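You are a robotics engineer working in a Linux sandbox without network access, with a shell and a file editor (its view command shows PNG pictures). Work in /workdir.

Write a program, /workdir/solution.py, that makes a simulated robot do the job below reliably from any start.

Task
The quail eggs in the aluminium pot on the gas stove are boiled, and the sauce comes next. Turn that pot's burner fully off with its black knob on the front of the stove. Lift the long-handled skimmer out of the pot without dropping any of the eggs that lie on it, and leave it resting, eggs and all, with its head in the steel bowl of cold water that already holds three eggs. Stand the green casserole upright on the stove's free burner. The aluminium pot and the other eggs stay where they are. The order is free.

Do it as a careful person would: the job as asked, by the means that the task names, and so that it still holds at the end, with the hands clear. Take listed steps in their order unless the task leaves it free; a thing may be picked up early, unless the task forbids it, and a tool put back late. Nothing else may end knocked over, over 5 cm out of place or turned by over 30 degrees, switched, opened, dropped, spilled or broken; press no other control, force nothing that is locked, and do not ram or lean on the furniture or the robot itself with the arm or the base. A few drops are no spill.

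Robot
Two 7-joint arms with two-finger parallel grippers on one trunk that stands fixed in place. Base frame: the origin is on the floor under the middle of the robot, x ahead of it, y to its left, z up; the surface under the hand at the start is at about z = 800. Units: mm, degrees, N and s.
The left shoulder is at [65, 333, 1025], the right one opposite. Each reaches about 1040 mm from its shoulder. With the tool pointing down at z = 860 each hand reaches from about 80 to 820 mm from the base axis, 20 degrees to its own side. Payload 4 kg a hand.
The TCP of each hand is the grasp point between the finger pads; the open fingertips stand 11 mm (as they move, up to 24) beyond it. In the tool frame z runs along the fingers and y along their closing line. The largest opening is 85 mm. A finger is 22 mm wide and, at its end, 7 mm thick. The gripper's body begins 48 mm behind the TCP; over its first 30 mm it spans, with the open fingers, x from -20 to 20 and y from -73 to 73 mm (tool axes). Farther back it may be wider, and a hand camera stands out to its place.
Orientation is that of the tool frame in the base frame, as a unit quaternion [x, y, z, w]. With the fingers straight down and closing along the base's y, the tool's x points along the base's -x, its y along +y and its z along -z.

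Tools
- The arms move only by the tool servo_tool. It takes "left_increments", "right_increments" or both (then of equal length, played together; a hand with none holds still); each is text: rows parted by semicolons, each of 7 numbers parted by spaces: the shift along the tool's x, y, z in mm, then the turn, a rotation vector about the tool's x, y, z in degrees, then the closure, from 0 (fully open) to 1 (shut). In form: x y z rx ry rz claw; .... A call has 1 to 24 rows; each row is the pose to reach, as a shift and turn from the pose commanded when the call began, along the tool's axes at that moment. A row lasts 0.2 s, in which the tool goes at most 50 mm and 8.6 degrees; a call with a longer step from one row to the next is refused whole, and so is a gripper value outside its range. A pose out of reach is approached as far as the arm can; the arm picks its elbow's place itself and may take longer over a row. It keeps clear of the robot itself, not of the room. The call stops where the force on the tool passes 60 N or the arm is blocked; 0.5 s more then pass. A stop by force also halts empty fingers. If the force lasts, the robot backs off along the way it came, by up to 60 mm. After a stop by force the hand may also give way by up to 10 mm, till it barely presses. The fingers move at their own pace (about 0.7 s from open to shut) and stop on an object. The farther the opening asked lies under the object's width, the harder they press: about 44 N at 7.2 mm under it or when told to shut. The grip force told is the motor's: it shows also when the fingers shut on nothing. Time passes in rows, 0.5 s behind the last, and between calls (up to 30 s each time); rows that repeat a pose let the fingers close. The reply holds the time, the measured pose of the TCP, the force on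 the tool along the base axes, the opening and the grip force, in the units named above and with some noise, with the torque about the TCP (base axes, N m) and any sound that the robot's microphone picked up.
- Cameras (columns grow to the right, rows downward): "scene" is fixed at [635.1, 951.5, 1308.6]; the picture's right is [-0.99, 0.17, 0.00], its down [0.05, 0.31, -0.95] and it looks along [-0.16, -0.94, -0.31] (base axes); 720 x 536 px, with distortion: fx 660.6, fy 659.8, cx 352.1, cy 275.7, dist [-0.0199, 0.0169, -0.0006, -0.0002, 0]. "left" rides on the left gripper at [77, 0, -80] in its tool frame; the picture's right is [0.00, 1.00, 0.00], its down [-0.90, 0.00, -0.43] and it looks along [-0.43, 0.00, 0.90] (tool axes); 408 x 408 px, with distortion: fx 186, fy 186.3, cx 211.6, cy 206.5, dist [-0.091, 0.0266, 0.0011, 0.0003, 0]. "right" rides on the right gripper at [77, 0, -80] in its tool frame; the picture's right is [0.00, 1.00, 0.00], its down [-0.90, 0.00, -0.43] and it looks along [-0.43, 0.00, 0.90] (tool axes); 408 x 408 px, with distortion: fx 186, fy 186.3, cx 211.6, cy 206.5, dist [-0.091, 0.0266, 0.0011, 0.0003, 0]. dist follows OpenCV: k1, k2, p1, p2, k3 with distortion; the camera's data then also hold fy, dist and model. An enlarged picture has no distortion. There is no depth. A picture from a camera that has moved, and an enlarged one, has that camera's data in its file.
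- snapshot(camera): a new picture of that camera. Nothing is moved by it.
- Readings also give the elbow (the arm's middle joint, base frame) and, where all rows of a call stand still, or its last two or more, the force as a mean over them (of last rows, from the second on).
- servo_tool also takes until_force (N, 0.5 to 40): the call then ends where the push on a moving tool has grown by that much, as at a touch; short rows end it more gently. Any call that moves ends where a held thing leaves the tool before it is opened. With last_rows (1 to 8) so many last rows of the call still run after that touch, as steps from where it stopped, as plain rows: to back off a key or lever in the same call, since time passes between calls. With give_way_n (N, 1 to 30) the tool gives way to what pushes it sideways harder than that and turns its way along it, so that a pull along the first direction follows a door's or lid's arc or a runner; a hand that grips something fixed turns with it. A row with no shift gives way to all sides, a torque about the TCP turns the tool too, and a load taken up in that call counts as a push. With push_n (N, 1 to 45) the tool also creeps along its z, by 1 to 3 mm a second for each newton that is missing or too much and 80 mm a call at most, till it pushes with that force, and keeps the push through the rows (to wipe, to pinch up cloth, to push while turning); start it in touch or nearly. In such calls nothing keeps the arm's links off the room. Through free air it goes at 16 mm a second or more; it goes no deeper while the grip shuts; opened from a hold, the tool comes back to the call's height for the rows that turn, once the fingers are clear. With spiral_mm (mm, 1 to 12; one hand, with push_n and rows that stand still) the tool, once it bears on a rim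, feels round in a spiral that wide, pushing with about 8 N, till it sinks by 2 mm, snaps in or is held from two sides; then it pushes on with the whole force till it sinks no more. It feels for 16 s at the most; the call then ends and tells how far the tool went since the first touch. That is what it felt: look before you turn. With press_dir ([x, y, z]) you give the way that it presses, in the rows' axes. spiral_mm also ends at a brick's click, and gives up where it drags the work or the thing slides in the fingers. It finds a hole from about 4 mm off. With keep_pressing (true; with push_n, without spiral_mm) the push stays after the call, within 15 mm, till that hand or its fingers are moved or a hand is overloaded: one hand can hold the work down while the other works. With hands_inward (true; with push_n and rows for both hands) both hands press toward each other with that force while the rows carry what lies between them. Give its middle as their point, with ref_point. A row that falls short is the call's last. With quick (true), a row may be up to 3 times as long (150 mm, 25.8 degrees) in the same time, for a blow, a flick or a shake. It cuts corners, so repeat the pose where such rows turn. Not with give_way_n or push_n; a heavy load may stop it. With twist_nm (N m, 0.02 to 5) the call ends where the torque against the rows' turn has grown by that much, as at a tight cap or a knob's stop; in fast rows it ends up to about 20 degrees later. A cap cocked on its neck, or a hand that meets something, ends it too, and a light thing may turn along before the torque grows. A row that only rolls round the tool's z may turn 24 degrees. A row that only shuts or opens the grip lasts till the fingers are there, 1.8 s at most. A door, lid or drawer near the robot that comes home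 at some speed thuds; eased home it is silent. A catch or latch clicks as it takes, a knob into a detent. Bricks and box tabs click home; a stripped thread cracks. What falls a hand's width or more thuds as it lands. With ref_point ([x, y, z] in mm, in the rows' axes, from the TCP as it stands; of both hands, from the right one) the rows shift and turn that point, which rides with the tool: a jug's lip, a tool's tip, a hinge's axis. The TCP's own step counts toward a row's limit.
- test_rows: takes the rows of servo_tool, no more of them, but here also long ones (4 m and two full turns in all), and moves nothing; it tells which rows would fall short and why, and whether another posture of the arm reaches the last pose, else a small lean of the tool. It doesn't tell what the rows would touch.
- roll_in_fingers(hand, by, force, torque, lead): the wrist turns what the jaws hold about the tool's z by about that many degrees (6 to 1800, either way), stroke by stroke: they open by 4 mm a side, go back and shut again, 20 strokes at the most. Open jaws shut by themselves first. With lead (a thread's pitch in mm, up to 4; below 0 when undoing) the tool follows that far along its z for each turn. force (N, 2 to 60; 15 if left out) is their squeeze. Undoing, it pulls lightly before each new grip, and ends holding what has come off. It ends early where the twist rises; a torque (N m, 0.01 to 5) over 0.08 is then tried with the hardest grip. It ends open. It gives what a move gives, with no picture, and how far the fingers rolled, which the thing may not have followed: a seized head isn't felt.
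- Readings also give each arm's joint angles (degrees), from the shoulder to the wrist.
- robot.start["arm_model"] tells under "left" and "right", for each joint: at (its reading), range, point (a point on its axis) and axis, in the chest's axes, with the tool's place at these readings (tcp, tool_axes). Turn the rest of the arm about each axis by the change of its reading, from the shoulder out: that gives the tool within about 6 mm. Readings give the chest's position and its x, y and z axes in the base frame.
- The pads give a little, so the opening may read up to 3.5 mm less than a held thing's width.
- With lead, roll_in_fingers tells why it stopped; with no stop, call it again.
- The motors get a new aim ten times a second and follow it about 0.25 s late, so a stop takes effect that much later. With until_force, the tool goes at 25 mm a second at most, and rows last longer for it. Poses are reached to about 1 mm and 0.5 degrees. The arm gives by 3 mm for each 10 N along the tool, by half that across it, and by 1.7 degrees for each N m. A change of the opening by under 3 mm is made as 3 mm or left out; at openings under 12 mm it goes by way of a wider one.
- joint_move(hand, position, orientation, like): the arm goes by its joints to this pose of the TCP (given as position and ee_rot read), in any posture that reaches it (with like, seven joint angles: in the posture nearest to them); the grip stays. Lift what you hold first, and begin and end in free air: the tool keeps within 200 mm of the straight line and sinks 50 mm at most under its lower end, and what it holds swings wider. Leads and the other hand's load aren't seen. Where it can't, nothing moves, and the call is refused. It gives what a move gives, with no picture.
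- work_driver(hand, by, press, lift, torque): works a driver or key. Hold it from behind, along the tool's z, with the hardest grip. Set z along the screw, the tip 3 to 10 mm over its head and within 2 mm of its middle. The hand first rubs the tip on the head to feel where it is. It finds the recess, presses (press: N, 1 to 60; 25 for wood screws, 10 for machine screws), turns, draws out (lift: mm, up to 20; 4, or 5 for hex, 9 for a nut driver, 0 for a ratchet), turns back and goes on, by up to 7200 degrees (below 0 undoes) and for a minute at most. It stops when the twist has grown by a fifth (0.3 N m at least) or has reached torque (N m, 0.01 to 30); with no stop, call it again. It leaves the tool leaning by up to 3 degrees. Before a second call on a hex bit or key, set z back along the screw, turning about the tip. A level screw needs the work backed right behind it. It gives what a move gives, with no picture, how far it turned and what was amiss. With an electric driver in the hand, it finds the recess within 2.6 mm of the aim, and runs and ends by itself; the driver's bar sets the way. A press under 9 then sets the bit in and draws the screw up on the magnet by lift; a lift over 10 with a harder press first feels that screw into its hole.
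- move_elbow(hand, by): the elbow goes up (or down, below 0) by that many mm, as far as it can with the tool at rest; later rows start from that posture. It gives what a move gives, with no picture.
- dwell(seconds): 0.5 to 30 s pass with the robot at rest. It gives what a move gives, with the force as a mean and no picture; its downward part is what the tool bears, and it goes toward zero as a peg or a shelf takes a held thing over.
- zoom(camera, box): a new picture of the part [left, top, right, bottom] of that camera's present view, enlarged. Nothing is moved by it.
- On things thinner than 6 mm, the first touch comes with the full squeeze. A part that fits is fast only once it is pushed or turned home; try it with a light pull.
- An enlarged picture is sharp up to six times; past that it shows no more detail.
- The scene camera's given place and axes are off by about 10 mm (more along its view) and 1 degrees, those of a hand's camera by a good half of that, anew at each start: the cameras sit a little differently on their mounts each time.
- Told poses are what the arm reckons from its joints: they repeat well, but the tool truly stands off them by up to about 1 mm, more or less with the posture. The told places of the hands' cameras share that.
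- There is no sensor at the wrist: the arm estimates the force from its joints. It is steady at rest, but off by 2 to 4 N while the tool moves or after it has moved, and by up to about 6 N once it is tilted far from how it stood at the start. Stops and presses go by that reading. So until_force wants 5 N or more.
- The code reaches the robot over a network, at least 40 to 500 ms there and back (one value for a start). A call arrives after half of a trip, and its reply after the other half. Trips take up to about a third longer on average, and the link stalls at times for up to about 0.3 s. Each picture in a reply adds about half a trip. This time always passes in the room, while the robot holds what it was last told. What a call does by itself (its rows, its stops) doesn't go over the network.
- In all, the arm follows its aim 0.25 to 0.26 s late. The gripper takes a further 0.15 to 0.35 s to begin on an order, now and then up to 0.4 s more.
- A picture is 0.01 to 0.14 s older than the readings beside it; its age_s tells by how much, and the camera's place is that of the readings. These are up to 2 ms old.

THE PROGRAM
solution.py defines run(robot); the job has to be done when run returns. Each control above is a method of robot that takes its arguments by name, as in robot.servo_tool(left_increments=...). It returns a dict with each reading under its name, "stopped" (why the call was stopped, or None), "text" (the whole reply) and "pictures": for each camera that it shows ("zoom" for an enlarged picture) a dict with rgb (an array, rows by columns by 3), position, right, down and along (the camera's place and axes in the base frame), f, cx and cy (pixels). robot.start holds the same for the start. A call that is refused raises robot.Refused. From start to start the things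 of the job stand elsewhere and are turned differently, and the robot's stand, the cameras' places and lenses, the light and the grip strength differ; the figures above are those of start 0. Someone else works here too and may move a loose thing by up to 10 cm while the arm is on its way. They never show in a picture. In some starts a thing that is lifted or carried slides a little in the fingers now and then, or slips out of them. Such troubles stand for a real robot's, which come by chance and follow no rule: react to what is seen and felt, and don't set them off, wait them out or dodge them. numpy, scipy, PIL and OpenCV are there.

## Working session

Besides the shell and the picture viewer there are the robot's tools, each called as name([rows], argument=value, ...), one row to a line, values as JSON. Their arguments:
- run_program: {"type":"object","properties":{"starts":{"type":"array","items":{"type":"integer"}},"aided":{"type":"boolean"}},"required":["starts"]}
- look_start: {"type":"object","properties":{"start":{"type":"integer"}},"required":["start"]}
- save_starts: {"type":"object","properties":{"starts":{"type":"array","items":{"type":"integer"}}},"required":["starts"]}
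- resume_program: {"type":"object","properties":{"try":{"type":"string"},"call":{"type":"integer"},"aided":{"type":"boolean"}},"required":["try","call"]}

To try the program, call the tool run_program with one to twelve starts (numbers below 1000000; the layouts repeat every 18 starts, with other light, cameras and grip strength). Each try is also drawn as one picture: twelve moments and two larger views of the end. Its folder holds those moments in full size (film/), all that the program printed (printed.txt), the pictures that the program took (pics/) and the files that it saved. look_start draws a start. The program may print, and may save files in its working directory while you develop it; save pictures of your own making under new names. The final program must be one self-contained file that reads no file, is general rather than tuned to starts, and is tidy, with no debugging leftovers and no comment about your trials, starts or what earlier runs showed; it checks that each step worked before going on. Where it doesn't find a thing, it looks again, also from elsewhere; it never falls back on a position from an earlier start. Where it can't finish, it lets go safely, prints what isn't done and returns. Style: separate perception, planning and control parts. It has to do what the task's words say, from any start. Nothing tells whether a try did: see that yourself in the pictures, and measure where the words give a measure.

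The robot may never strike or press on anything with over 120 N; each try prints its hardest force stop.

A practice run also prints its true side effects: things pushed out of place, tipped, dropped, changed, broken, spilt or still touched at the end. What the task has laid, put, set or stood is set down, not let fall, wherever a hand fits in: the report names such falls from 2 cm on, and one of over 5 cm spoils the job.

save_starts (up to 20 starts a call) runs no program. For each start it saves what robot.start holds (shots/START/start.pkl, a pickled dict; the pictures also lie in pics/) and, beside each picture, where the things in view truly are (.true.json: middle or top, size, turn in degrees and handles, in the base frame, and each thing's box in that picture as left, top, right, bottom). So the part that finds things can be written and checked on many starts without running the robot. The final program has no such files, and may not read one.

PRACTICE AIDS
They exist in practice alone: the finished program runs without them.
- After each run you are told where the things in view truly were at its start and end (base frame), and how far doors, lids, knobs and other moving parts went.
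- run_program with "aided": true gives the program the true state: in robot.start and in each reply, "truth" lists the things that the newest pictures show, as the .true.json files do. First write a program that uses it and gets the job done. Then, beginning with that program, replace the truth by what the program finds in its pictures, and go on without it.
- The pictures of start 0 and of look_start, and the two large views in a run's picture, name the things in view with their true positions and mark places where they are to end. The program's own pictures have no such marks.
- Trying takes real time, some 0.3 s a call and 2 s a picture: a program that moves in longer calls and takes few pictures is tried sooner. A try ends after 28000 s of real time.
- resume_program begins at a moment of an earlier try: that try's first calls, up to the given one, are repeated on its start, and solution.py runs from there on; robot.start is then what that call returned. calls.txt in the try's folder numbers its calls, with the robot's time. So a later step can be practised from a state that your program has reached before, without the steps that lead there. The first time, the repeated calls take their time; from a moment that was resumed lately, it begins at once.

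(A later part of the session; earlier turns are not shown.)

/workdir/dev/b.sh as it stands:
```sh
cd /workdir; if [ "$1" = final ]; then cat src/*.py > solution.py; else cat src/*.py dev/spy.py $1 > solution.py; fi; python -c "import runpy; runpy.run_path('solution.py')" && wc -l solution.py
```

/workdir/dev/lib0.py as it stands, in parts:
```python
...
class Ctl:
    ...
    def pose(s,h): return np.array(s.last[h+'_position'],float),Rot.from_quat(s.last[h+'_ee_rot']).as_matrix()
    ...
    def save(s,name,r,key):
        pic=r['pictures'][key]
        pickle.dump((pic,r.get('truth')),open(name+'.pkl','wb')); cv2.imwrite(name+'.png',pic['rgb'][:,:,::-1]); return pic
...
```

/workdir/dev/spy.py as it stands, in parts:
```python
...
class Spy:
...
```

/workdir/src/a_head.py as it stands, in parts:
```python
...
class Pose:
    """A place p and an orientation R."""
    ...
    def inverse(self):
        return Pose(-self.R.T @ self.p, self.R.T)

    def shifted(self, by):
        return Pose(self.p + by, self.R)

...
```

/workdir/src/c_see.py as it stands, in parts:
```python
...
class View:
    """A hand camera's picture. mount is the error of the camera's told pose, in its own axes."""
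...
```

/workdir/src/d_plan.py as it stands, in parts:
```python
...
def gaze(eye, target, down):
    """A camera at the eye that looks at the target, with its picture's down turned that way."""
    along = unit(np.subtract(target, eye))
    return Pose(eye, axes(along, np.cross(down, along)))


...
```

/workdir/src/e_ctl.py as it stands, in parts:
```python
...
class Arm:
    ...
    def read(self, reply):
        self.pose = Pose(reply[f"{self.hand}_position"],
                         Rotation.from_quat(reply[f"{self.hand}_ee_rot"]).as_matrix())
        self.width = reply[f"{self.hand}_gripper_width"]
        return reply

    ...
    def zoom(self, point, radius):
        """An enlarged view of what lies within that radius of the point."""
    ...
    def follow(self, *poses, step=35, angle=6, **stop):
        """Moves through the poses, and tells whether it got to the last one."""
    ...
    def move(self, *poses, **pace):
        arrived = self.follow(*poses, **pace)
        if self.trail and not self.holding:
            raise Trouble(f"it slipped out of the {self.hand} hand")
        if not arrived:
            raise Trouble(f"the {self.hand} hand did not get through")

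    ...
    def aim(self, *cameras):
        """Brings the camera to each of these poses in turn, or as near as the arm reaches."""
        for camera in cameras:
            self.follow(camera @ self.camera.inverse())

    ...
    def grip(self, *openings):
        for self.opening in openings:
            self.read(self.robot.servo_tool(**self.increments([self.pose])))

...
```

View /workdir/dev/m.jpg

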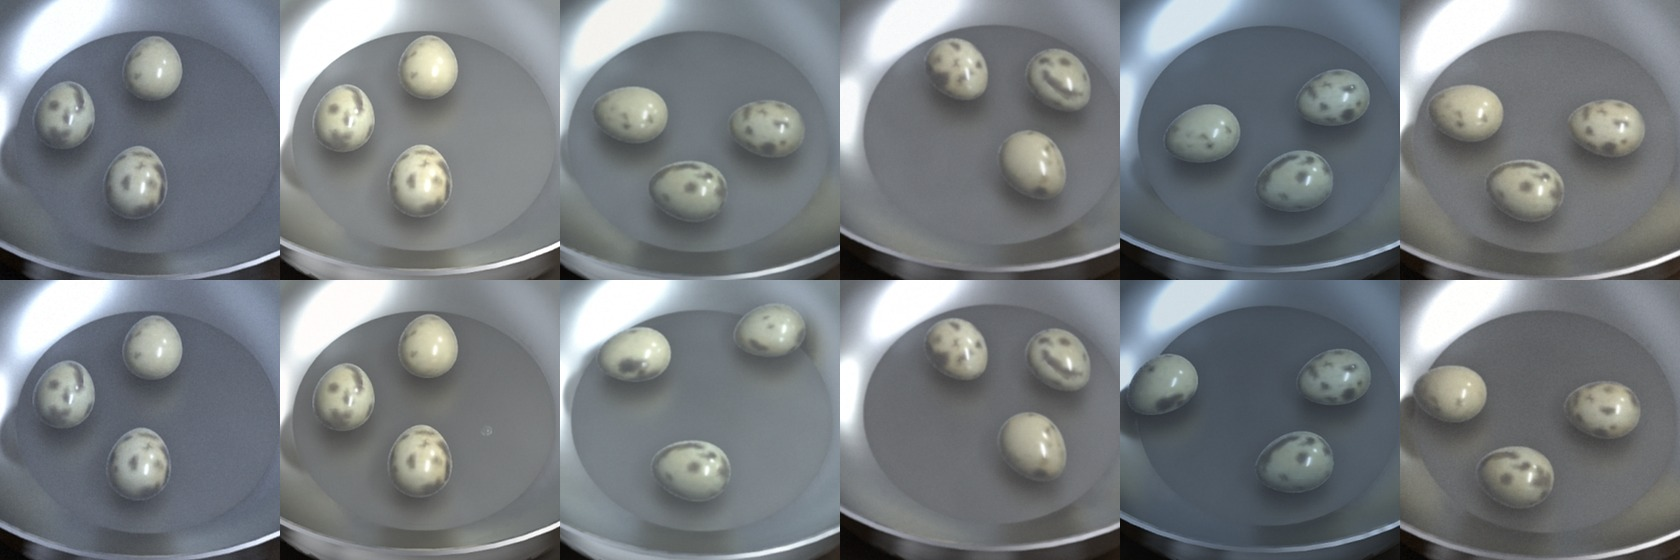

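```bash
cd /workdir; tail -22 runs/035_start58/calls.txt | tr '\n' ';'; echo; tail -32 runs/035_start58/dbg.txt | grep -v "#" | cut -c1-170; grep STOP runs/035*/dbg.txt | cut -c1-220; grep -B12 -A8 "TROUBLE" runs/035_start63/dbg.txt | cut -c1-200
```

```text
84 161.9 s servo_tool;85 162.0 s snapshot;86 165.8 s servo_tool;87 165.9 s zoom;88 167.4 s servo_tool;89 172.8 s servo_tool;90 175.0 s servo_tool;91 175.0 s snapshot;92 177.8 s servo_tool;93 177.9 s snapshot;94 178.0 s snapshot;95 179.2 s servo_tool;96 180.4 s servo_tool;97 181.6 s servo_tool;98 184.1 s dwell;99 184.2 s snapshot;100 185.0 s servo_tool;101 186.5 s servo_tool;102 186.6 s snapshot;103 189.4 s servo_tool;104 193.2 s servo_tool;105 193.2 s zoom;
   > find_head [407.3, 192.6, 949.2] [0.89, 0.89, 0.78] 0.3s
86 servo r t 167.4 [393.3, -41.8, 1053.9] F [2.6, -0.6, -1.5] w 11.1 28 J [15, 19, 18, 123, -77, 77, 50]  
87 servo r t 172.8 [394.0, -40.1, 982.2] F [0.5, -1.7, -2.2] w 11.1 28 J [10, 34, 15, 128, -85, 82, 71] 8 
88 servo r t 175.0 [394.0, -38.4, 958.4] F [0.3, -0.5, -0.3] w 11.1 28 J [8, 41, 14, 129, -87, 84, 79] 8 
89 snapshot {'camera': 'left'}
   > confirm_bowl P([401.3, 205.5, 806.3] y0 t0) [1.0] 0.0s
90 servo r t 177.8 [393.8, -36.0, 928.5] F [1.4, 0.4, -0.4] w 11.1 28 J [8, 46, 13, 129, -89, 84, 84] 8 
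91 snapshot {'camera': 'left'}
   > confirm_bowl P([401.4, 205.4, 806.1] y0 t0) [1.0] 0.0s
SK low [([398.0, 114.0, 896.0], -91.0, 9), ([398.0, 214.0, 843.0], -6.0, 0)] 8
92 servo r t 179.2 [393.8, -35.7, 929.2] F [1.3, 0.4, 2.1] w 20.4 0 J [8, 46, 13, 129, -89, 84, 84]  
93 servo r t 180.4 [393.8, -35.8, 928.7] F [1.0, 0.0, 2.0] w 35.5 0 J [8, 46, 13, 129, -89, 84, 84]  
94 servo r t 181.6 [393.8, -35.8, 928.7] F [0.9, 0.1, 2.0] w 50.3 0 J [8, 46, 13, 129, -89, 84, 84]  
95 dwell r t 184.1 [393.8, -35.8, 928.7] F [0.9, 0.1, 2.0] w 50.3 0 J [8, 46, 13, 129, -89, 84, 84]  
SK free [([399.0, 115.0, 895.0], -92.0, 7), ([398.0, 214.0, 843.0], -6.0, 0)] 8
96 servo r t 185.0 [393.9, -35.8, 930.8] F [1.5, -0.5, 1.3] w 50.3 0 J [8, 45, 13, 129, -89, 84, 84]  
97 servo r t 186.5 [393.9, -35.8, 930.5] F [2.0, -0.6, 0.8] w 11.1 28 J [8, 45, 13, 129, -89, 84, 83]  
SK again [([398.0, 116.0, 896.0], -92.0, 9), ([398.0, 214.0, 843.0], -6.0, 0)] 8
98 servo r t 189.4 [393.9, -36.5, 960.5] F [1.5, -1.2, -1.1] w 11.1 28 J [10, 40, 14, 129, -88, 84, 78]  
99 servo r t 193.2 [394.0, -37.5, 1150.9] F [1.5, -0.2, -1.1] w 11.1 28 J [11, 13, 14, 118, -79, 85, 40]  
100 zoom {'camera': 'left', 'box': [183, 193, 239, 249]}
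runs/035_start54/dbg.txt:54 servo r t 115.5 [658.3, -170.0, 1025.1] F [2.6, 1.4, -5.4] w 7.6 25 J [45, 32, 45, 81, -22, 52, -90] 6 STOP stopped in row 16 (right hand): the force on the tool changed by as much as was aske
runs/035_start56/dbg.txt:48 servo r t 107.7 [708.2, -217.0, 1024.1] F [0.6, -1.5, -2.7] w 8.6 34 J [35, 36, 42, 72, -27, 56, -83] 6 STOP stopped in row 16 (right hand): the force on the tool changed by as much as was ask
runs/035_start58/dbg.txt:54 servo r t 109.9 [657.1, -167.1, 1025.8] F [3.2, 0.0, -3.7] w 8.5 28 J [48, 32, 48, 81, -25, 53, -88] 6 STOP stopped in row 16 (right hand): the force on the tool changed by as much as was aske
runs/035_start63/dbg.txt:64 servo r t 136.0 [659.6, -168.8, 1025.8] F [-2.7, 1.2, -0.7] w 7.1 24 J [44, 32, 43, 80, -21, 52, -91] 6 STOP stopped in row 15 (right hand): the force on the tool changed by as much as was ask
35 servo r t 64.0 [420.6, -60.5, 1179.7] F [-1.9, -0.5, -0.2] w 85.1 0 J [32, 20, -8, 57, 3, 103, 141]  
36 snapshot {'camera': 'right'}
   > find_casserole P([381.2, -218.6, 801.5] y90 t0) [1.0, 1.0, 0.42] 5.6s
   > find_bowl P([377.5, 97.4, 806.8] y-0 t0) [1.0, 1.0, 0.42] 0.9s
   > find_carton P([509.0, -396.5, 800.0] y0 t0) [] 0.0s
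   > rim_sides [-25, -20, -30, -15, 30, 10] [] 0.0s
37 test_rows every row is in reach
38 servo r t 76.0 [503.1, -273.8, 961.2] F [1.4, 1.2, -0.5] w 50.4 0 J [10, 39, 19, 72, -19, 94, 75]  
      # green casserole [[357.0, -180.0, 865.0], -92.0, 0]
39 snapshot {'camera': 'right'}
      # green casserole [[350.0, -169.0, 865.0], -92.0, 0]
   > find_casserole None [0.66, 0.66, 0.45] 1.4s
!! TROUBLE the casserole was lost from sight
40 servo l t 78.6 [420.4, 480.0, 1179.9] F [-0.2, -2.5, 1.5] w 85.1 0 J [-26, 11, -4, 70, 1, 100, 152]  
41 servo l t 79.4 [420.4, 480.0, 1179.9] F [-0.1, -2.6, 1.5] w 85.1 0 J [-26, 11, -4, 70, 1, 100, 152]  
42 joint l t 80.3 [420.4, 480.0, 1179.9] F [-0.3, -2.5, 1.5] w 85.1 0 J [-26, 11, -4, 70, 1, 100, 152]  
43 servo l t 81.2 [420.4, 480.0, 1179.9] F [-0.1, -2.5, 1.6] w 85.1 0 J [-26, 11, -4, 70, 1, 100, 152]  
44 servo r t 83.3 [532.9, -288.6, 1033.4] F [1.0, -1.0, -2.8] w 50.4 0 J [7, 41, 20, 55, -20, 109, 73]  
45 servo r t 85.8 [533.0, -288.8, 1095.2] F [0.7, 0.3, -2.2] w 49.9 0 J [-8, 42, -17, 42, -2, 118, 57]  
      TEXT ['right hand out of reach, approached as far as the arm can: row 3 (row 3: joint 6 at its end (1 is at the shoulder); short by 27.0 mm and 0.0 degrees)']
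46 joint r t 90.9 [420.0, -60.1, 1180.2] F [-0.6, -1.0, -0.7] w 50.4 0 J [33, 20, -7, 57, 2, 103, 141]  
```

```bash
cd /workdir; cat > dev/probe_under.tpl <<'EOF'

def run(robot):
    global _log
    _log=open('dbg.txt','w'); r=Spy(robot)
    def arm(h,op):
        a=Arm.__new__(Arm); a.robot,a.hand,a.trail,a.mount=r,h,[],np.zeros(6); a.read(rep); a.opening=op
        a.lens=View(robot.snapshot(camera=h)['pictures'][h],a.mount,85); a.camera=a.pose.inverse()@a.lens.told; return a
    rep=robot.dwell(seconds=0.5); R=arm('right',0); L=arm('left',85)
    b=np.array([x['centre'] for x in robot.start['truth'] if x['name']=='steel bowl'][0])-Z*25
    L.aim(gaze(b+[0,100,430],b,Y)); L.aim(gaze(b+[25,-150,330],b,Y)); n=[0]
    def sk(tag):
        cv2.imwrite('u%d.png'%n[0],L.zoom(b,100).rgb[:,:,::-1].astype('uint8')); n[0]+=1
        t=robot.snapshot(camera='left').get('truth',[])
        print(tag,[(x['centre'],x['yaw'],x['tilt']) for x in t if x['name'] in('skimmer',)])
#BODY
EOF
python3 - <<'EOF'
body="""    sk('mid'); R.follow(Pose([393.8,-36.0,928.5],R.pose.R),step=3,angle=0.6,until_force=8); sk('low')
    R.grip(20); sk('20'); R.grip(35,50); sk('50'); R.move(R.pose.shifted(Z*2)); R.grip(0); sk('again'); R.follow(R.pose.shifted(Z*30),step=3); sk('up')
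"""
open('dev/probe_under.py','w').write(open('dev/probe_under.tpl').read().replace('#BODY',body))
EOF
sh dev/b.sh dev/probe_under.py
```

```text
1185 solution.py
```

resume_program(try="035_start58", call=91, aided=true)

```text
start 58: the program ran to its end; ended at 192 s after 24 calls; force stops 0; side effects: skimmer is still touched; picture: runs/036_start58/film.png
truly, at the start (base frame, mm): left burner knob middle [539.0, 200.0, 851.0], turned to 100.0 degrees (shut 0.0, open 160.0); skimmer middle [735.0, 113.0, 1042.0], turned -121.0 degrees; steel bowl middle [406.0, 215.0, 843.0], turned -5.0 degrees; green casserole middle [380.0, -220.0, 865.0], turned -90.0 degrees; right burner top [765.0, -168.0, 928.0], turned -90.0 degrees; right burner knob middle [539.0, -168.0, 851.0], turned to 0.0 degrees (shut 0.0, open 160.0); lid middle [510.0, -400.0, 931.0], turned -100.0 degrees; single cream carton middle [510.0, -400.0, 866.0], turned -100.0 degrees; burner cap middle [765.0, -168.0, 908.0], turned -90.0 degrees; pan support middle [772.0, -178.0, 910.0], turned -54.0 degrees
truly, at the end (base frame, mm): left burner knob middle [539.0, 200.0, 851.0], turned to 0.0 degrees (shut 0.0, open 160.0); skimmer middle [397.0, 116.0, 927.0], turned -91.0 degrees; steel bowl middle [398.0, 214.0, 843.0], turned -6.0 degrees; green casserole middle [765.0, -172.0, 993.0], turned 114.0 degrees; quail egg middle [417.0, 213.0, 883.0], turned -129.0 degrees; quail egg middle [433.0, 237.0, 889.0], turned 139.0 degrees; quail egg middle [388.0, 217.0, 880.0], turned 148.0 degrees; quail egg middle [364.0, 232.0, 889.0], turned 87.0 degrees; quail egg middle [391.0, 242.0, 886.0], turned -23.0 degrees; quail egg middle [426.0, 262.0, 895.0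], turned -10.0 degrees; quail egg middle [371.0, 262.0, 897.0], turned 75.0 degrees; quail egg middle [398.0, 270.0, 894.0], turned 70.0 degrees; right burner knob middle [539.0, -168.0, 851.0], turned to 0.0 degrees (shut 0.0, open 160.0); gas stove middle [736.0, 10.0, 855.0], turned -90.0 degrees; aluminium pot middle [765.0, 200.0, 984.0], turned -90.0 degrees; lid middle [510.0, -400.0, 931.0], turned -100.0 degrees
truly, parts that move: left burner knob turns from 0 (shut) to 160 (open) degrees: 100 at the start, -0 to 100 on the way, 0 at the end; right burner knob turns from 0 (shut) to 160 (open) degrees: 0 at the start, 0 to 0 on the way, 0 at the end
mid [([398.0, 112.0, 926.0], -90.0, 9)]
low [([397.0, 115.0, 896.0], -90.0, 9)]
20 [([398.0, 115.0, 896.0], -92.0, 8)]
50 [([398.0, 116.0, 895.0], -92.0, 7)]
again [([397.0, 116.0, 896.0], -91.0, 9)]
up [([397.0, 116.0, 927.0], -91.0, 10)]
```

```bash
cd /workdir; cat > dev/uview.py <<'EOF'
import sys,glob
from PIL import Image
fs=[f for r in sys.argv[1:] for f in sorted(glob.glob(f'runs/{r}_*/u*.png'))]
n=min(len(fs),6); W=Image.new('RGB',(300*n,300*((len(fs)+5)//6)))
for i,f in enumerate(fs): W.paste(Image.open(f).resize((300,300),Image.LANCZOS),(i%6*300,i//6*300))
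W.save('dev/m.jpg',quality=92)
EOF
python3 dev/uview.py 036
```

```text
(no output)
```

View /workdir/dev/m.jpg

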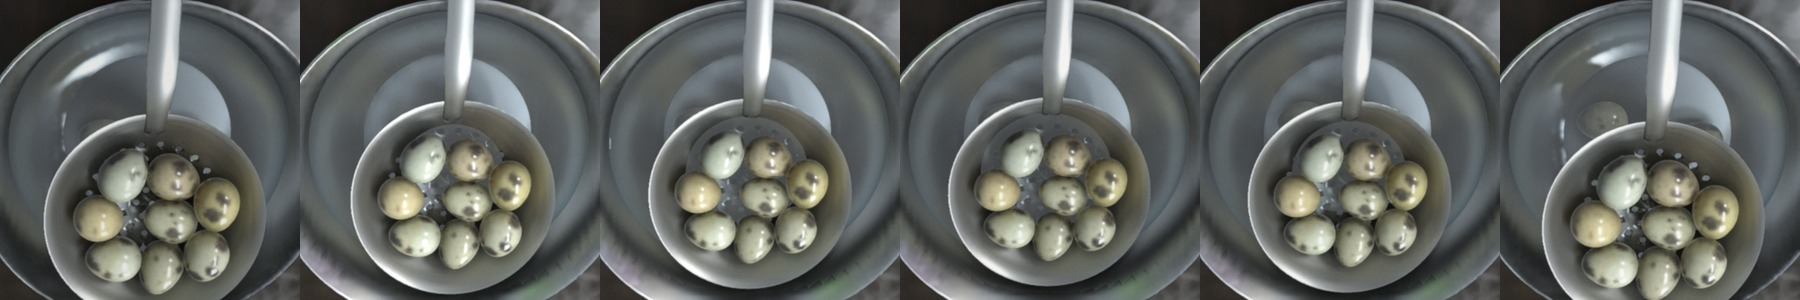

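```bash
cd /workdir; sh dev/b.sh final; cp solution.py dev/final_v2.py; diff dev/final_v1.py dev/final_v2.py; awk 'length>100' solution.py | wc -l
```

```text
1115 solution.py
1025c1025,1029
<         """Pinches the end of the skimmer's grip from above and below, with the hand behind it."""
---
>         """Pinches the end of the skimmer's grip from above and below, with the hand behind it.
> 
>         The fingers shut in one go and a little high, which lifts the head straight off the eggs
>         that it lies on.
>         """
1034c1038
<         grasp = upright(skimmer.p, skimmer.yaw) @ HANDLE_GRASP
---
>         grasp = upright(skimmer.p + Z * 2, skimmer.yaw) @ HANDLE_GRASP
1043d1046
<         right.grip(20)
0
```

run_program(starts=[117,200,201,202,203,204,205,206,207,208,209,210])

```text
start 117: the program ran to its end; ended at 180 s after 91 calls; force stops 0; side effects: none; picture: runs/037_start117/film.png
truly, at the start (base frame, mm): left burner knob middle [539.0, 200.0, 851.0], turned to 100.0 degrees (shut 0.0, open 160.0); skimmer middle [735.0, 113.0, 1042.0], turned -121.0 degrees; steel bowl middle [376.0, 101.0, 843.0], turned 19.0 degrees; green casserole middle [380.0, -220.0, 865.0], turned -90.0 degrees; right burner top [765.0, -168.0, 928.0], turned -90.0 degrees; right burner knob middle [539.0, -168.0, 851.0], turned to 0.0 degrees (shut 0.0, open 160.0); lid middle [510.0, -400.0, 931.0], turned -100.0 degrees; single cream carton middle [510.0, -400.0, 866.0], turned -100.0 degrees; burner cap middle [765.0, -168.0, 908.0], turned -90.0 degrees; pan support middle [772.0, -178.0, 910.0], turned -54.0 degrees
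truly, at the end (base frame, mm): left burner knob middle [539.0, 200.0, 851.0], turned to 0.0 degrees (shut 0.0, open 160.0); skimmer middle [379.0, 0.0, 897.0], turned -86.0 degrees; steel bowl middle [376.0, 101.0, 843.0], turned 19.0 degrees; green casserole middle [769.0, -176.0, 993.0], turned 110.0 degrees; lid middle [510.0, -400.0, 931.0], turned -100.0 degrees; right burner knob middle [539.0, -168.0, 851.0], turned to 0.0 degrees (shut 0.0, open 160.0); single cream carton middle [510.0, -400.0, 866.0], turned -100.0 degrees
truly, parts that move: left burner knob turns from 0 (shut) to 160 (open) degrees: 100 at the start, -0 to 100 on the way, 0 at the end; right burner knob turns from 0 (shut) to 160 (open) degrees: 0 at the start, 0 to 0 on the way, 0 at the end
Done: turning the burner off.
Done: standing the casserole on the free burner.
Done: laying the skimmer in the bowl.

start 200: the program ran to its end; ended at 212 s after 92 calls; force stops 0; side effects: none; picture: runs/037_start200/film.png
truly, at the start (base frame, mm): left burner knob middle [589.0, 150.0, 851.0], turned to 100.0 degrees (shut 0.0, open 160.0); skimmer middle [785.0, 63.0, 1042.0], turned -121.0 degrees; steel bowl middle [403.0, 271.0, 843.0], turned -93.0 degrees; green casserole middle [382.0, -185.0, 865.0], turned -3.0 degrees; right burner top [815.0, -218.0, 928.0], turned -90.0 degrees; right burner knob middle [589.0, -218.0, 851.0], turned to 0.0 degrees (shut 0.0, open 160.0)
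truly, at the end (base frame, mm): left burner knob middle [589.0, 150.0, 851.0], turned to 0.0 degrees (shut 0.0, open 160.0); skimmer middle [401.0, 168.0, 897.0], turned -90.0 degrees; steel bowl middle [403.0, 271.0, 843.0], turned -93.0 degrees; green casserole middle [815.0, -215.0, 993.0], turned -94.0 degrees; quail egg middle [399.0, 322.0, 856.0], turned 72.0 degrees; quail egg middle [428.0, 313.0, 857.0], turned -11.0 degrees; quail egg middle [373.0, 313.0, 859.0], turned 76.0 degrees; quail egg middle [435.0, 289.0, 853.0], turned 140.0 degrees; quail egg middle [393.0, 293.0, 848.0], turned -20.0 degrees; quail egg middle [366.0, 282.0, 852.0], turned 87.0 degrees; quail egg middle [420.0, 263.0, 848.0], turned -130.0 degrees; quail egg middle [391.0, 268.0, 844.0], turned 150.0 degrees; right burner knob middle [589.0, -218.0, 851.0], turned to 0.0 degrees (shut 0.0, open 160.0)
truly, parts that move: left burner knob turns from 0 (shut) to 160 (open) degrees: 100 at the start, -0 to 100 on the way, 0 at the end; right burner knob turns from 0 (shut) to 160 (open) degrees: 0 at the start, 0 to 0 on the way, 0 at the end; top counter unit drawer slides from 0 (shut) to 475 (open) mm: 0 at the start, 0 to 0 on the way, 0 at the end; second counter unit drawer slides from 0 (shut) to 475 (open) mm: 0 at the start, 0 to 0 on the way, 0 at the end
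Done: turning the burner off.
Done: standing the casserole on the free burner.
Done: laying the skimmer in the bowl.

start 201: the program ran to its end; ended at 183 s after 91 calls; force stops 0; side effects: none; picture: runs/037_start201/film.png
truly, at the start (base frame, mm): left burner knob middle [539.0, 250.0, 851.0], turned to 100.0 degrees (shut 0.0, open 160.0); skimmer middle [735.0, 163.0, 1042.0], turned -121.0 degrees; steel bowl middle [374.0, 371.0, 843.0], turned 180.0 degrees; green casserole middle [339.0, -126.0, 865.0], turned -83.0 degrees; right burner top [765.0, -118.0, 928.0], turned -90.0 degrees; right burner knob middle [539.0, -118.0, 851.0], turned to 0.0 degrees (shut 0.0, open 160.0); lid middle [510.0, -350.0, 931.0], turned -100.0 degrees; single cream carton middle [510.0, -350.0, 866.0], turned -100.0 degrees
truly, at the end (base frame, mm): left burner knob middle [539.0, 250.0, 851.0], turned to 0.0 degrees (shut 0.0, open 160.0); skimmer middle [379.0, 280.0, 892.0], turned -91.0 degrees; steel bowl middle [374.0, 371.0, 843.0], turned 180.0 degrees; green casserole middle [764.0, -123.0, 993.0], turned 90.0 degrees; quail egg middle [407.0, 420.0, 842.0], turned -6.0 degrees; quail egg middle [379.0, 429.0, 840.0], turned 77.0 degrees; quail egg middle [353.0, 421.0, 843.0], turned 78.0 degrees; quail egg middle [413.0, 395.0, 840.0], turned 150.0 degrees; quail egg middle [373.0, 399.0, 836.0], turned -16.0 degrees; quail egg middle [344.0, 391.0, 840.0], turned 84.0 degrees; quail egg middle [398.0, 371.0, 837.0], turned -129.0 degrees; quail egg middle [368.0, 373.0, 834.0], turned 160.0 degrees; right burner knob middle [539.0, -118.0, 851.0], turned to 0.0 degrees (shut 0.0, open 160.0)
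truly, parts that move: left burner knob turns from 0 (shut) to 160 (open) degrees: 100 at the start, -0 to 100 on the way, 0 at the end; right burner knob turns from 0 (shut) to 160 (open) degrees: 0 at the start, 0 to 0 on the way, 0 at the end; top counter unit drawer slides from 0 (shut) to 475 (open) mm: 0 at the start, 0 to 0 on the way, 0 at the end; second counter unit drawer slides from 0 (shut) to 475 (open) mm: 0 at the start, 0 to 0 on the way, 0 at the end
Done: turning the burner off.
Done: standing the casserole on the free burner.
Done: laying the skimmer in the bowl.

start 202: the program ran to its end; ended at 180 s after 91 calls; force stops 0; side effects: none; picture: runs/037_start202/film.png
truly, at the start (base frame, mm): left burner knob middle [539.0, 200.0, 851.0], turned to 100.0 degrees (shut 0.0, open 160.0); skimmer middle [735.0, 113.0, 1042.0], turned -121.0 degrees; steel bowl middle [406.0, 215.0, 843.0], turned -5.0 degrees; green casserole middle [380.0, -220.0, 865.0], turned -90.0 degrees; right burner top [765.0, -168.0, 928.0], turned -90.0 degrees; right burner knob middle [539.0, -168.0, 851.0], turned to 0.0 degrees (shut 0.0, open 160.0); quail egg middle [758.0, 222.0, 981.0], turned 59.0 degrees; lid middle [510.0, -400.0, 931.0], turned -100.0 degrees; aluminium pot middle [765.0, 200.0, 984.0], turned -90.0 degrees; quail egg middle [777.0, 247.0, 985.0], turned 59.0 degrees; quail egg middle [772.0, 196.0, 975.0], turned 122.0 degrees; quail egg middle [787.0, 220.0, 975.0], turned -60.0 degrees; quail egg middle [795.0, 177.0, 979.0], turned -162.0 degrees; pan support middle [765.0, 187.0, 910.0], turned -90.0 degrees; quail egg middle [810.0, 240.0, 980.0], turned 39.0 degrees; single cream carton middle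 [510.0, -400.0, 866.0], turned -100.0 degrees
truly, at the end (base frame, mm): left burner knob middle [539.0, 200.0, 851.0], turned to 0.0 degrees (shut 0.0, open 160.0); skimmer middle [405.0, 126.0, 892.0], turned -93.0 degrees; steel bowl middle [406.0, 214.0, 843.0], turned -6.0 degrees; green casserole middle [768.0, -175.0, 993.0], turned 112.0 degrees; right burner knob middle [539.0, -168.0, 851.0], turned to 0.0 degrees (shut 0.0, open 160.0); quail egg middle [408.0, 281.0, 856.0], turned 70.0 degrees; quail egg middle [382.0, 274.0, 861.0], turned 66.0 degrees; quail egg middle [436.0, 271.0, 857.0], turned -12.0 degrees; lid middle [510.0, -400.0, 931.0], turned -100.0 degrees; quail egg middle [399.0, 252.0, 849.0], turned -29.0 degrees; quail egg middle [441.0, 246.0, 851.0], turned 136.0 degrees; quail egg middle [373.0, 243.0, 854.0], turned 85.0 degrees; quail egg middle [396.0, 227.0, 844.0], turned 149.0 degrees; quail egg middle [425.0, 222.0, 846.0], turned -132.0 degrees; single cream carton middle [510.0, -400.0, 866.0], turned -100.0 degrees
truly, parts that move: left burner knob turns from 0 (shut) to 160 (open) degrees: 100 at the start, 0 to 100 on the way, 0 at the end; right burner knob turns from 0 (shut) to 160 (open) degrees: 0 at the start, 0 to 0 on the way, 0 at the end
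Done: turning the burner off.
Done: standing the casserole on the free burner.
Done: laying the skimmer in the bowl.

start 203: the program ran to its end; ended at 194 s after 91 calls; force stops 0; side effects: none; picture: runs/037_start203/film.png
truly, at the start (base frame, mm): left burner knob middle [589.0, 200.0, 851.0], turned to 100.0 degrees (shut 0.0, open 160.0); skimmer middle [785.0, 113.0, 1042.0], turned -121.0 degrees; steel bowl middle [408.0, 340.0, 843.0], turned -115.0 degrees; green casserole middle [372.0, -154.0, 865.0], turned -80.0 degrees; right burner top [815.0, -168.0, 928.0], turned -90.0 degrees; right burner knob middle [589.0, -168.0, 851.0], turned to 0.0 degrees (shut 0.0, open 160.0); lid middle [560.0, -400.0, 931.0], turned -100.0 degrees
truly, at the end (base frame, mm): left burner knob middle [589.0, 200.0, 851.0], turned to 0.0 degrees (shut 0.0, open 160.0); skimmer middle [404.0, 236.0, 897.0], turned -93.0 degrees; steel bowl middle [408.0, 340.0, 843.0], turned -115.0 degrees; green casserole middle [817.0, -168.0, 993.0], turned 90.0 degrees; quail egg middle [381.0, 382.0, 861.0], turned 72.0 degrees; quail egg middle [407.0, 389.0, 856.0], turned 68.0 degrees; quail egg middle [435.0, 379.0, 856.0], turned -12.0 degrees; quail egg middle [399.0, 360.0, 849.0], turned -24.0 degrees; quail egg middle [440.0, 354.0, 851.0], turned 138.0 degrees; quail egg middle [372.0, 351.0, 855.0], turned 86.0 degrees; quail egg middle [424.0, 329.0, 847.0], turned -132.0 degrees; quail egg middle [395.0, 335.0, 845.0], turned 148.0 degrees; right burner knob middle [589.0, -168.0, 851.0], turned to 0.0 degrees (shut 0.0, open 160.0)
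truly, parts that move: left burner knob turns from 0 (shut) to 160 (open) degrees: 100 at the start, -0 to 100 on the way, 0 at the end; right burner knob turns from 0 (shut) to 160 (open) degrees: 0 at the start, 0 to 0 on the way, 0 at the end
Done: turning the burner off.
Done: standing the casserole on the free burner.
Done: laying the skimmer in the bowl.

start 204: the program ran to its end; ended at 195 s after 98 calls; force stops 0; side effects: none; picture: runs/037_start204/film.png
truly, at the start (base frame, mm): left burner knob middle [539.0, 200.0, 851.0], turned to 100.0 degrees (shut 0.0, open 160.0); skimmer middle [735.0, 113.0, 1042.0], turned -121.0 degrees; steel bowl middle [368.0, 172.0, 843.0], turned -122.0 degrees; green casserole middle [328.0, -230.0, 865.0], turned 0.0 degrees; right burner top [765.0, -168.0, 928.0], turned -90.0 degrees; lid middle [510.0, -400.0, 931.0], turned -100.0 degrees; right burner knob middle [539.0, -168.0, 851.0], turned to 0.0 degrees (shut 0.0, open 160.0); single cream carton middle [510.0, -400.0, 866.0], turned -100.0 degrees; quail egg middle [758.0, 222.0, 981.0], turned 59.0 degrees; aluminium pot middle [765.0, 200.0, 984.0], turned -90.0 degrees; quail egg middle [772.0, 196.0, 975.0], turned 122.0 degrees; quail egg middle [777.0, 247.0, 985.0], turned 59.0 degrees; quail egg middle [787.0, 220.0, 975.0], turned -60.0 degrees; quail egg middle [795.0, 177.0, 979.0], turned -162.0 degrees; pan support middle [765.0, 187.0, 910.0], turned -90.0 degrees; burner cap middle [765.0, -168.0, 908.0], turned -90.0 degrees
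truly, at the end (base frame, mm): left burner knob middle [539.0, 200.0, 851.0], turned to 0.0 degrees (shut 0.0, open 160.0); skimmer middle [368.0, 80.0, 894.0], turned -81.0 degrees; steel bowl middle [368.0, 172.0, 843.0], turned -122.0 degrees; green casserole middle [768.0, -170.0, 993.0], turned 118.0 degrees; right burner knob middle [539.0, -168.0, 851.0], turned to 0.0 degrees (shut 0.0, open 160.0); lid middle [510.0, -400.0, 931.0], turned -100.0 degrees; quail egg middle [380.0, 228.0, 858.0], turned -1.0 degrees; single cream carton middle [510.0, -400.0, 866.0], turned -100.0 degrees; quail egg middle [351.0, 231.0, 851.0], turned 84.0 degrees; quail egg middle [390.0, 204.0, 854.0], turned 141.0 degrees; quail egg middle [326.0, 219.0, 850.0], turned 77.0 degrees; quail egg middle [350.0, 202.0, 843.0], turned -13.0 degrees
truly, parts that move: left burner knob turns from 0 (shut) to 160 (open) degrees: 100 at the start, -0 to 100 on the way, 0 at the end; right burner knob turns from 0 (shut) to 160 (open) degrees: 0 at the start, 0 to 0 on the way, 0 at the end
Done: turning the burner off.
Done: standing the casserole on the free burner.
Done: laying the skimmer in the bowl.

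start 205: the program ran to its end; ended at 181 s after 91 calls; force stops 0; side effects: none; picture: runs/037_start205/film.png
truly, at the start (base frame, mm): left burner knob middle [539.0, 200.0, 851.0], turned to 100.0 degrees (shut 0.0, open 160.0); skimmer middle [735.0, 113.0, 1042.0], turned -121.0 degrees; steel bowl middle [348.0, 197.0, 843.0], turned 123.0 degrees; green casserole middle [318.0, -358.0, 865.0], turned -81.0 degrees; right burner top [765.0, -168.0, 928.0], turned -90.0 degrees; right burner knob middle [539.0, -168.0, 851.0], turned to 0.0 degrees (shut 0.0, open 160.0); lid middle [510.0, -400.0, 931.0], turned -100.0 degrees; single cream carton middle [510.0, -400.0, 866.0], turned -100.0 degrees
truly, at the end (base frame, mm): left burner knob middle [539.0, 200.0, 851.0], turned to 0.0 degrees (shut 0.0, open 160.0); skimmer middle [361.0, 96.0, 898.0], turned -90.0 degrees; steel bowl middle [348.0, 197.0, 843.0], turned 123.0 degrees; green casserole middle [765.0, -163.0, 993.0], turned 87.0 degrees; right burner knob middle [539.0, -168.0, 851.0], turned to 0.0 degrees (shut 0.0, open 160.0); lid middle [510.0, -400.0, 931.0], turned -100.0 degrees; quail egg middle [350.0, 248.0, 853.0], turned 71.0 degrees; quail egg middle [379.0, 240.0, 850.0], turned -7.0 degrees; quail egg middle [325.0, 239.0, 861.0], turned 79.0 degrees; quail egg middle [385.0, 215.0, 845.0], turned 147.0 degrees; quail egg middle [343.0, 219.0, 848.0], turned -17.0 degrees; quail egg middle [318.0, 208.0, 857.0], turned 90.0 degrees; single cream carton middle [510.0, -400.0, 866.0], turned -100.0 degrees; quail egg middle [370.0, 190.0, 844.0], turned -130.0 degrees; quail egg middle [340.0, 193.0, 845.0], turned 152.0 degrees
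truly, parts that move: left burner knob turns from 0 (shut) to 160 (open) degrees: 100 at the start, -0 to 100 on the way, 0 at the end; right burner knob turns from 0 (shut) to 160 (open) degrees: 0 at the start, 0 to 0 on the way, 0 at the end
Done: turning the burner off.
Done: standing the casserole on the free burner.
Done: laying the skimmer in the bowl.

start 206: the program ran to its end; ended at 180 s after 91 calls; force stops 0; side effects: none; picture: runs/037_start206/film.png
truly, at the start (base frame, mm): left burner knob middle [539.0, 200.0, 851.0], turned to 100.0 degrees (shut 0.0, open 160.0); skimmer middle [735.0, 113.0, 1042.0], turned -121.0 degrees; steel bowl middle [335.0, 109.0, 843.0], turned 136.0 degrees; green casserole middle [380.0, -220.0, 865.0], turned -90.0 degrees; right burner top [765.0, -168.0, 928.0], turned -90.0 degrees; right burner knob middle [539.0, -168.0, 851.0], turned to 0.0 degrees (shut 0.0, open 160.0); lid middle [510.0, -400.0, 931.0], turned -100.0 degrees; single cream carton middle [510.0, -400.0, 866.0], turned -100.0 degrees
truly, at the end (base frame, mm): left burner knob middle [539.0, 200.0, 851.0], turned to 0.0 degrees (shut 0.0, open 160.0); skimmer middle [347.0, 5.0, 898.0], turned -85.0 degrees; steel bowl middle [335.0, 109.0, 843.0], turned 136.0 degrees; green casserole middle [764.0, -175.0, 993.0], turned 112.0 degrees; lid middle [510.0, -400.0, 931.0], turned -100.0 degrees; right burner knob middle [539.0, -168.0, 851.0], turned to 0.0 degrees (shut 0.0, open 160.0); single cream carton middle [510.0, -400.0, 866.0], turned -100.0 degrees
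truly, parts that move: left burner knob turns from 0 (shut) to 160 (open) degrees: 100 at the start, 0 to 100 on the way, 0 at the end; right burner knob turns from 0 (shut) to 160 (open) degrees: 0 at the start, 0 to 0 on the way, 0 at the end
Done: turning the burner off.
Done: standing the casserole on the free burner.
Done: laying the skimmer in the bowl.

start 207: the program ran to its end; ended at 194 s after 91 calls; force stops 0; side effects: none; picture: runs/037_start207/film.png
truly, at the start (base frame, mm): left burner knob middle [539.0, 200.0, 851.0], turned to 100.0 degrees (shut 0.0, open 160.0); skimmer middle [735.0, 113.0, 1042.0], turned -121.0 degrees; steel bowl middle [376.0, 101.0, 843.0], turned 19.0 degrees; green casserole middle [380.0, -220.0, 865.0], turned -90.0 degrees; right burner top [765.0, -168.0, 928.0], turned -90.0 degrees; quail egg middle [758.0, 222.0, 981.0], turned 59.0 degrees; right burner knob middle [539.0, -168.0, 851.0], turned to 0.0 degrees (shut 0.0, open 160.0); aluminium pot middle [765.0, 200.0, 984.0], turned -90.0 degrees; lid middle [510.0, -400.0, 931.0], turned -100.0 degrees; quail egg middle [772.0, 196.0, 975.0], turned 122.0 degrees; quail egg middle [777.0, 248.0, 985.0], turned 59.0 degrees; quail egg middle [787.0, 221.0, 975.0], turned -60.0 degrees; quail egg middle [795.0, 177.0, 979.0], turned -162.0 degrees; pan support middle [765.0, 187.0, 910.0], turned -90.0 degrees; quail egg middle [810.0, 240.0, 980.0], turned 39.0 degrees; quail egg middle [821.0, 192.0, 979.0], turned 115.0 degrees
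truly, at the end (base frame, mm): left burner knob middle [539.0, 200.0, 851.0], turned to 0.0 degrees (shut 0.0, open 160.0); skimmer middle [380.0, -2.0, 898.0], turned -86.0 degrees; steel bowl middle [376.0, 101.0, 843.0], turned 19.0 degrees; green casserole middle [767.0, -174.0, 993.0], turned 112.0 degrees; lid middle [510.0, -400.0, 931.0], turned -100.0 degrees; right burner knob middle [539.0, -168.0, 851.0], turned to 0.0 degrees (shut 0.0, open 160.0); single cream carton middle [510.0, -400.0, 866.0], turned -100.0 degrees
truly, parts that move: left burner knob turns from 0 (shut) to 160 (open) degrees: 100 at the start, -0 to 100 on the way, 0 at the end; right burner knob turns from 0 (shut) to 160 (open) degrees: 0 at the start, 0 to 0 on the way, 0 at the end
Done: turning the burner off.
Done: standing the casserole on the free burner.
Done: laying the skimmer in the bowl.

start 208: the program ran to its end; ended at 182 s after 93 calls; force stops 0; side effects: none; picture: runs/037_start208/film.png
truly, at the start (base frame, mm): left burner knob middle [589.0, 150.0, 851.0], turned to 100.0 degrees (shut 0.0, open 160.0); skimmer middle [785.0, 63.0, 1042.0], turned -121.0 degrees; steel bowl middle [422.0, 190.0, 843.0], turned 108.0 degrees; green casserole middle [412.0, -176.0, 865.0], turned 179.0 degrees; right burner top [815.0, -218.0, 928.0], turned -90.0 degrees; quail egg middle [808.0, 172.0, 981.0], turned 59.0 degrees; aluminium pot middle [815.0, 150.0, 984.0], turned -90.0 degrees; quail egg middle [822.0, 146.0, 975.0], turned 122.0 degrees; quail egg middle [827.0, 197.0, 985.0], turned 59.0 degrees; right burner knob middle [589.0, -218.0, 851.0], turned to 0.0 degrees (shut 0.0, open 160.0); quail egg middle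 [837.0, 170.0, 975.0], turned -60.0 degrees; quail egg middle [845.0, 127.0, 979.0], turned -162.0 degrees
truly, at the end (base frame, mm): left burner knob middle [589.0, 150.0, 851.0], turned to 0.0 degrees (shut 0.0, open 160.0); skimmer middle [415.0, 87.0, 897.0], turned -91.0 degrees; steel bowl middle [422.0, 190.0, 843.0], turned 108.0 degrees; green casserole middle [817.0, -213.0, 993.0], turned 87.0 degrees; right burner knob middle [589.0, -218.0, 851.0], turned to 0.0 degrees (shut 0.0, open 160.0); quail egg middle [418.0, 240.0, 856.0], turned 70.0 degrees; quail egg middle [391.0, 232.0, 859.0], turned 72.0 degrees; quail egg middle [446.0, 231.0, 859.0], turned -12.0 degrees; lid middle [560.0, -450.0, 931.0], turned -100.0 degrees; quail egg middle [410.0, 212.0, 849.0], turned -22.0 degrees; quail egg middle [452.0, 207.0, 854.0], turned 134.0 degrees; quail egg middle [383.0, 202.0, 852.0], turned 86.0 degrees; quail egg middle [437.0, 181.0, 849.0], turned -131.0 degrees; quail egg middle [407.0, 187.0, 845.0], turned 149.0 degrees
truly, parts that move: left burner knob turns from 0 (shut) to 160 (open) degrees: 100 at the start, -0 to 100 on the way, 0 at the end; right burner knob turns from 0 (shut) to 160 (open) degrees: 0 at the start, 0 to 0 on the way, 0 at the end
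Done: turning the burner off.
Done: standing the casserole on the free burner.
Done: laying the skimmer in the bowl.

start 209: the program ran to its end; ended at 227 s after 99 calls; force stops 0; side effects: none; picture: runs/037_start209/film.png
truly, at the start (base frame, mm): left burner knob middle [539.0, 250.0, 851.0], turned to 100.0 degrees (shut 0.0, open 160.0); skimmer middle [735.0, 163.0, 1042.0], turned -121.0 degrees; steel bowl middle [418.0, 305.0, 843.0], turned -7.0 degrees; green casserole middle [316.0, -153.0, 865.0], turned 102.0 degrees; right burner top [765.0, -118.0, 928.0], turned -90.0 degrees; right burner knob middle [539.0, -118.0, 851.0], turned to 0.0 degrees (shut 0.0, open 160.0); quail egg middle [758.0, 272.0, 981.0], turned 59.0 degrees; aluminium pot middle [765.0, 250.0, 984.0], turned -90.0 degrees; quail egg middle [777.0, 297.0, 985.0], turned 59.0 degrees; lid middle [510.0, -350.0, 931.0], turned -100.0 degrees; quail egg middle [772.0, 246.0, 975.0], turned 122.0 degrees; quail egg middle [787.0, 270.0, 975.0], turned -60.0 degrees; burner cap middle [765.0, -118.0, 908.0], turned -90.0 degrees; pan support middle [772.0, -128.0, 910.0], turned -54.0 degrees; quail egg middle [810.0, 290.0, 980.0], turned 39.0 degrees; quail egg middle [795.0, 227.0, 979.0], turned -162.0 degrees
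truly, at the end (base frame, mm): left burner knob middle [539.0, 250.0, 851.0], turned to 0.1 degrees (shut 0.0, open 160.0); skimmer middle [397.0, 203.0, 897.0], turned -92.0 degrees; steel bowl middle [400.0, 305.0, 843.0], turned -8.0 degrees; green casserole middle [764.0, -121.0, 993.0], turned -90.0 degrees; quail egg middle [370.0, 349.0, 863.0], turned 74.0 degrees; quail egg middle [396.0, 356.0, 857.0], turned 68.0 degrees; quail egg middle [425.0, 347.0, 855.0], turned -9.0 degrees; quail egg middle [388.0, 328.0, 851.0], turned -19.0 degrees; quail egg middle [430.0, 322.0, 851.0], turned 143.0 degrees; quail egg middle [361.0, 318.0, 857.0], turned 87.0 degrees; right burner knob middle [539.0, -118.0, 851.0], turned to 0.0 degrees (shut 0.0, open 160.0); quail egg middle [414.0, 297.0, 847.0], turned -133.0 degrees; quail egg middle [384.0, 303.0, 847.0], turned 150.0 degrees; lid middle [510.0, -350.0, 931.0], turned -100.0 degrees
truly, parts that move: left burner knob turns from 0 (shut) to 160 (open) degrees: 100 at the start, -0 to 100 on the way, 0.1 at the end; right burner knob turns from 0 (shut) to 160 (open) degrees: 0 at the start, 0 to 0 on the way, 0 at the end
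Done: turning the burner off.
Done: standing the casserole on the free burner.
Done: laying the skimmer in the bowl.

start 210: the program ran to its end; ended at 194 s after 91 calls; force stops 0; side effects: none; picture: runs/037_start210/film.png
truly, at the start (base frame, mm): left burner knob middle [539.0, 200.0, 851.0], turned to 100.0 degrees (shut 0.0, open 160.0); skimmer middle [735.0, 113.0, 1042.0], turned -121.0 degrees; steel bowl middle [413.0, 337.0, 843.0], turned -97.0 degrees; green casserole middle [328.0, -76.0, 865.0], turned 108.0 degrees; right burner top [765.0, -168.0, 928.0], turned -90.0 degrees; right burner knob middle [539.0, -168.0, 851.0], turned to 0.0 degrees (shut 0.0, open 160.0); lid middle [510.0, -400.0, 931.0], turned -100.0 degrees; single cream carton middle [510.0, -400.0, 866.0], turned -100.0 degrees
truly, at the end (base frame, mm): left burner knob middle [539.0, 200.0, 851.0], turned to 0.0 degrees (shut 0.0, open 160.0); skimmer middle [407.0, 237.0, 896.0], turned -91.0 degrees; steel bowl middle [413.0, 337.0, 843.0], turned -97.0 degrees; green casserole middle [766.0, -175.0, 993.0], turned -90.0 degrees; quail egg middle [410.0, 390.0, 855.0], turned 71.0 degrees; quail egg middle [438.0, 381.0, 858.0], turned -10.0 degrees; quail egg middle [383.0, 382.0, 858.0], turned 70.0 degrees; quail egg middle [444.0, 356.0, 853.0], turned 138.0 degrees; quail egg middle [402.0, 361.0, 848.0], turned -21.0 degrees; quail egg middle [375.0, 351.0, 852.0], turned 86.0 degrees; quail egg middle [429.0, 331.0, 848.0], turned -130.0 degrees; quail egg middle [399.0, 336.0, 844.0], turned 149.0 degrees; right burner knob middle [539.0, -168.0, 851.0], turned to 0.0 degrees (shut 0.0, open 160.0)
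truly, parts that move: left burner knob turns from 0 (shut) to 160 (open) degrees: 100 at the start, -0 to 100 on the way, 0 at the end; right burner knob turns from 0 (shut) to 160 (open) degrees: 0 at the start, 0 to 0 on the way, 0 at the end
Done: turning the burner off.
Done: standing the casserole on the free burner.
Done: laying the skimmer in the bowl.
```

```bash
cd /workdir; cat > dev/endview.py <<'EOF'
import sys,glob
from PIL import Image, ImageDraw
rs=sorted(glob.glob(f'runs/{sys.argv[1]}_*'))
W=Image.new('RGB',(270*6,(270+200)*((len(rs)+5)//6)))
for i,r in enumerate(rs):
    z=Image.open(sorted(glob.glob(r+'/pics/*_zoom.png'))[-1]).convert('RGB').crop((70,120,340,390))
    f=Image.open(sorted(glob.glob(r+'/film/*.png'))[-1]).convert('RGB'); w,h=f.size
    f=f.resize((270,200),Image.LANCZOS)
    ImageDraw.Draw(z).text((4,4),r[9:],fill='yellow')
    W.paste(z,(i%6*270,i//6*470)); W.paste(f,(i%6*270,i//6*470+270))
W.save('dev/m.jpg',quality=92)
EOF
python3 dev/endview.py 037
```

```text
(no output)
```

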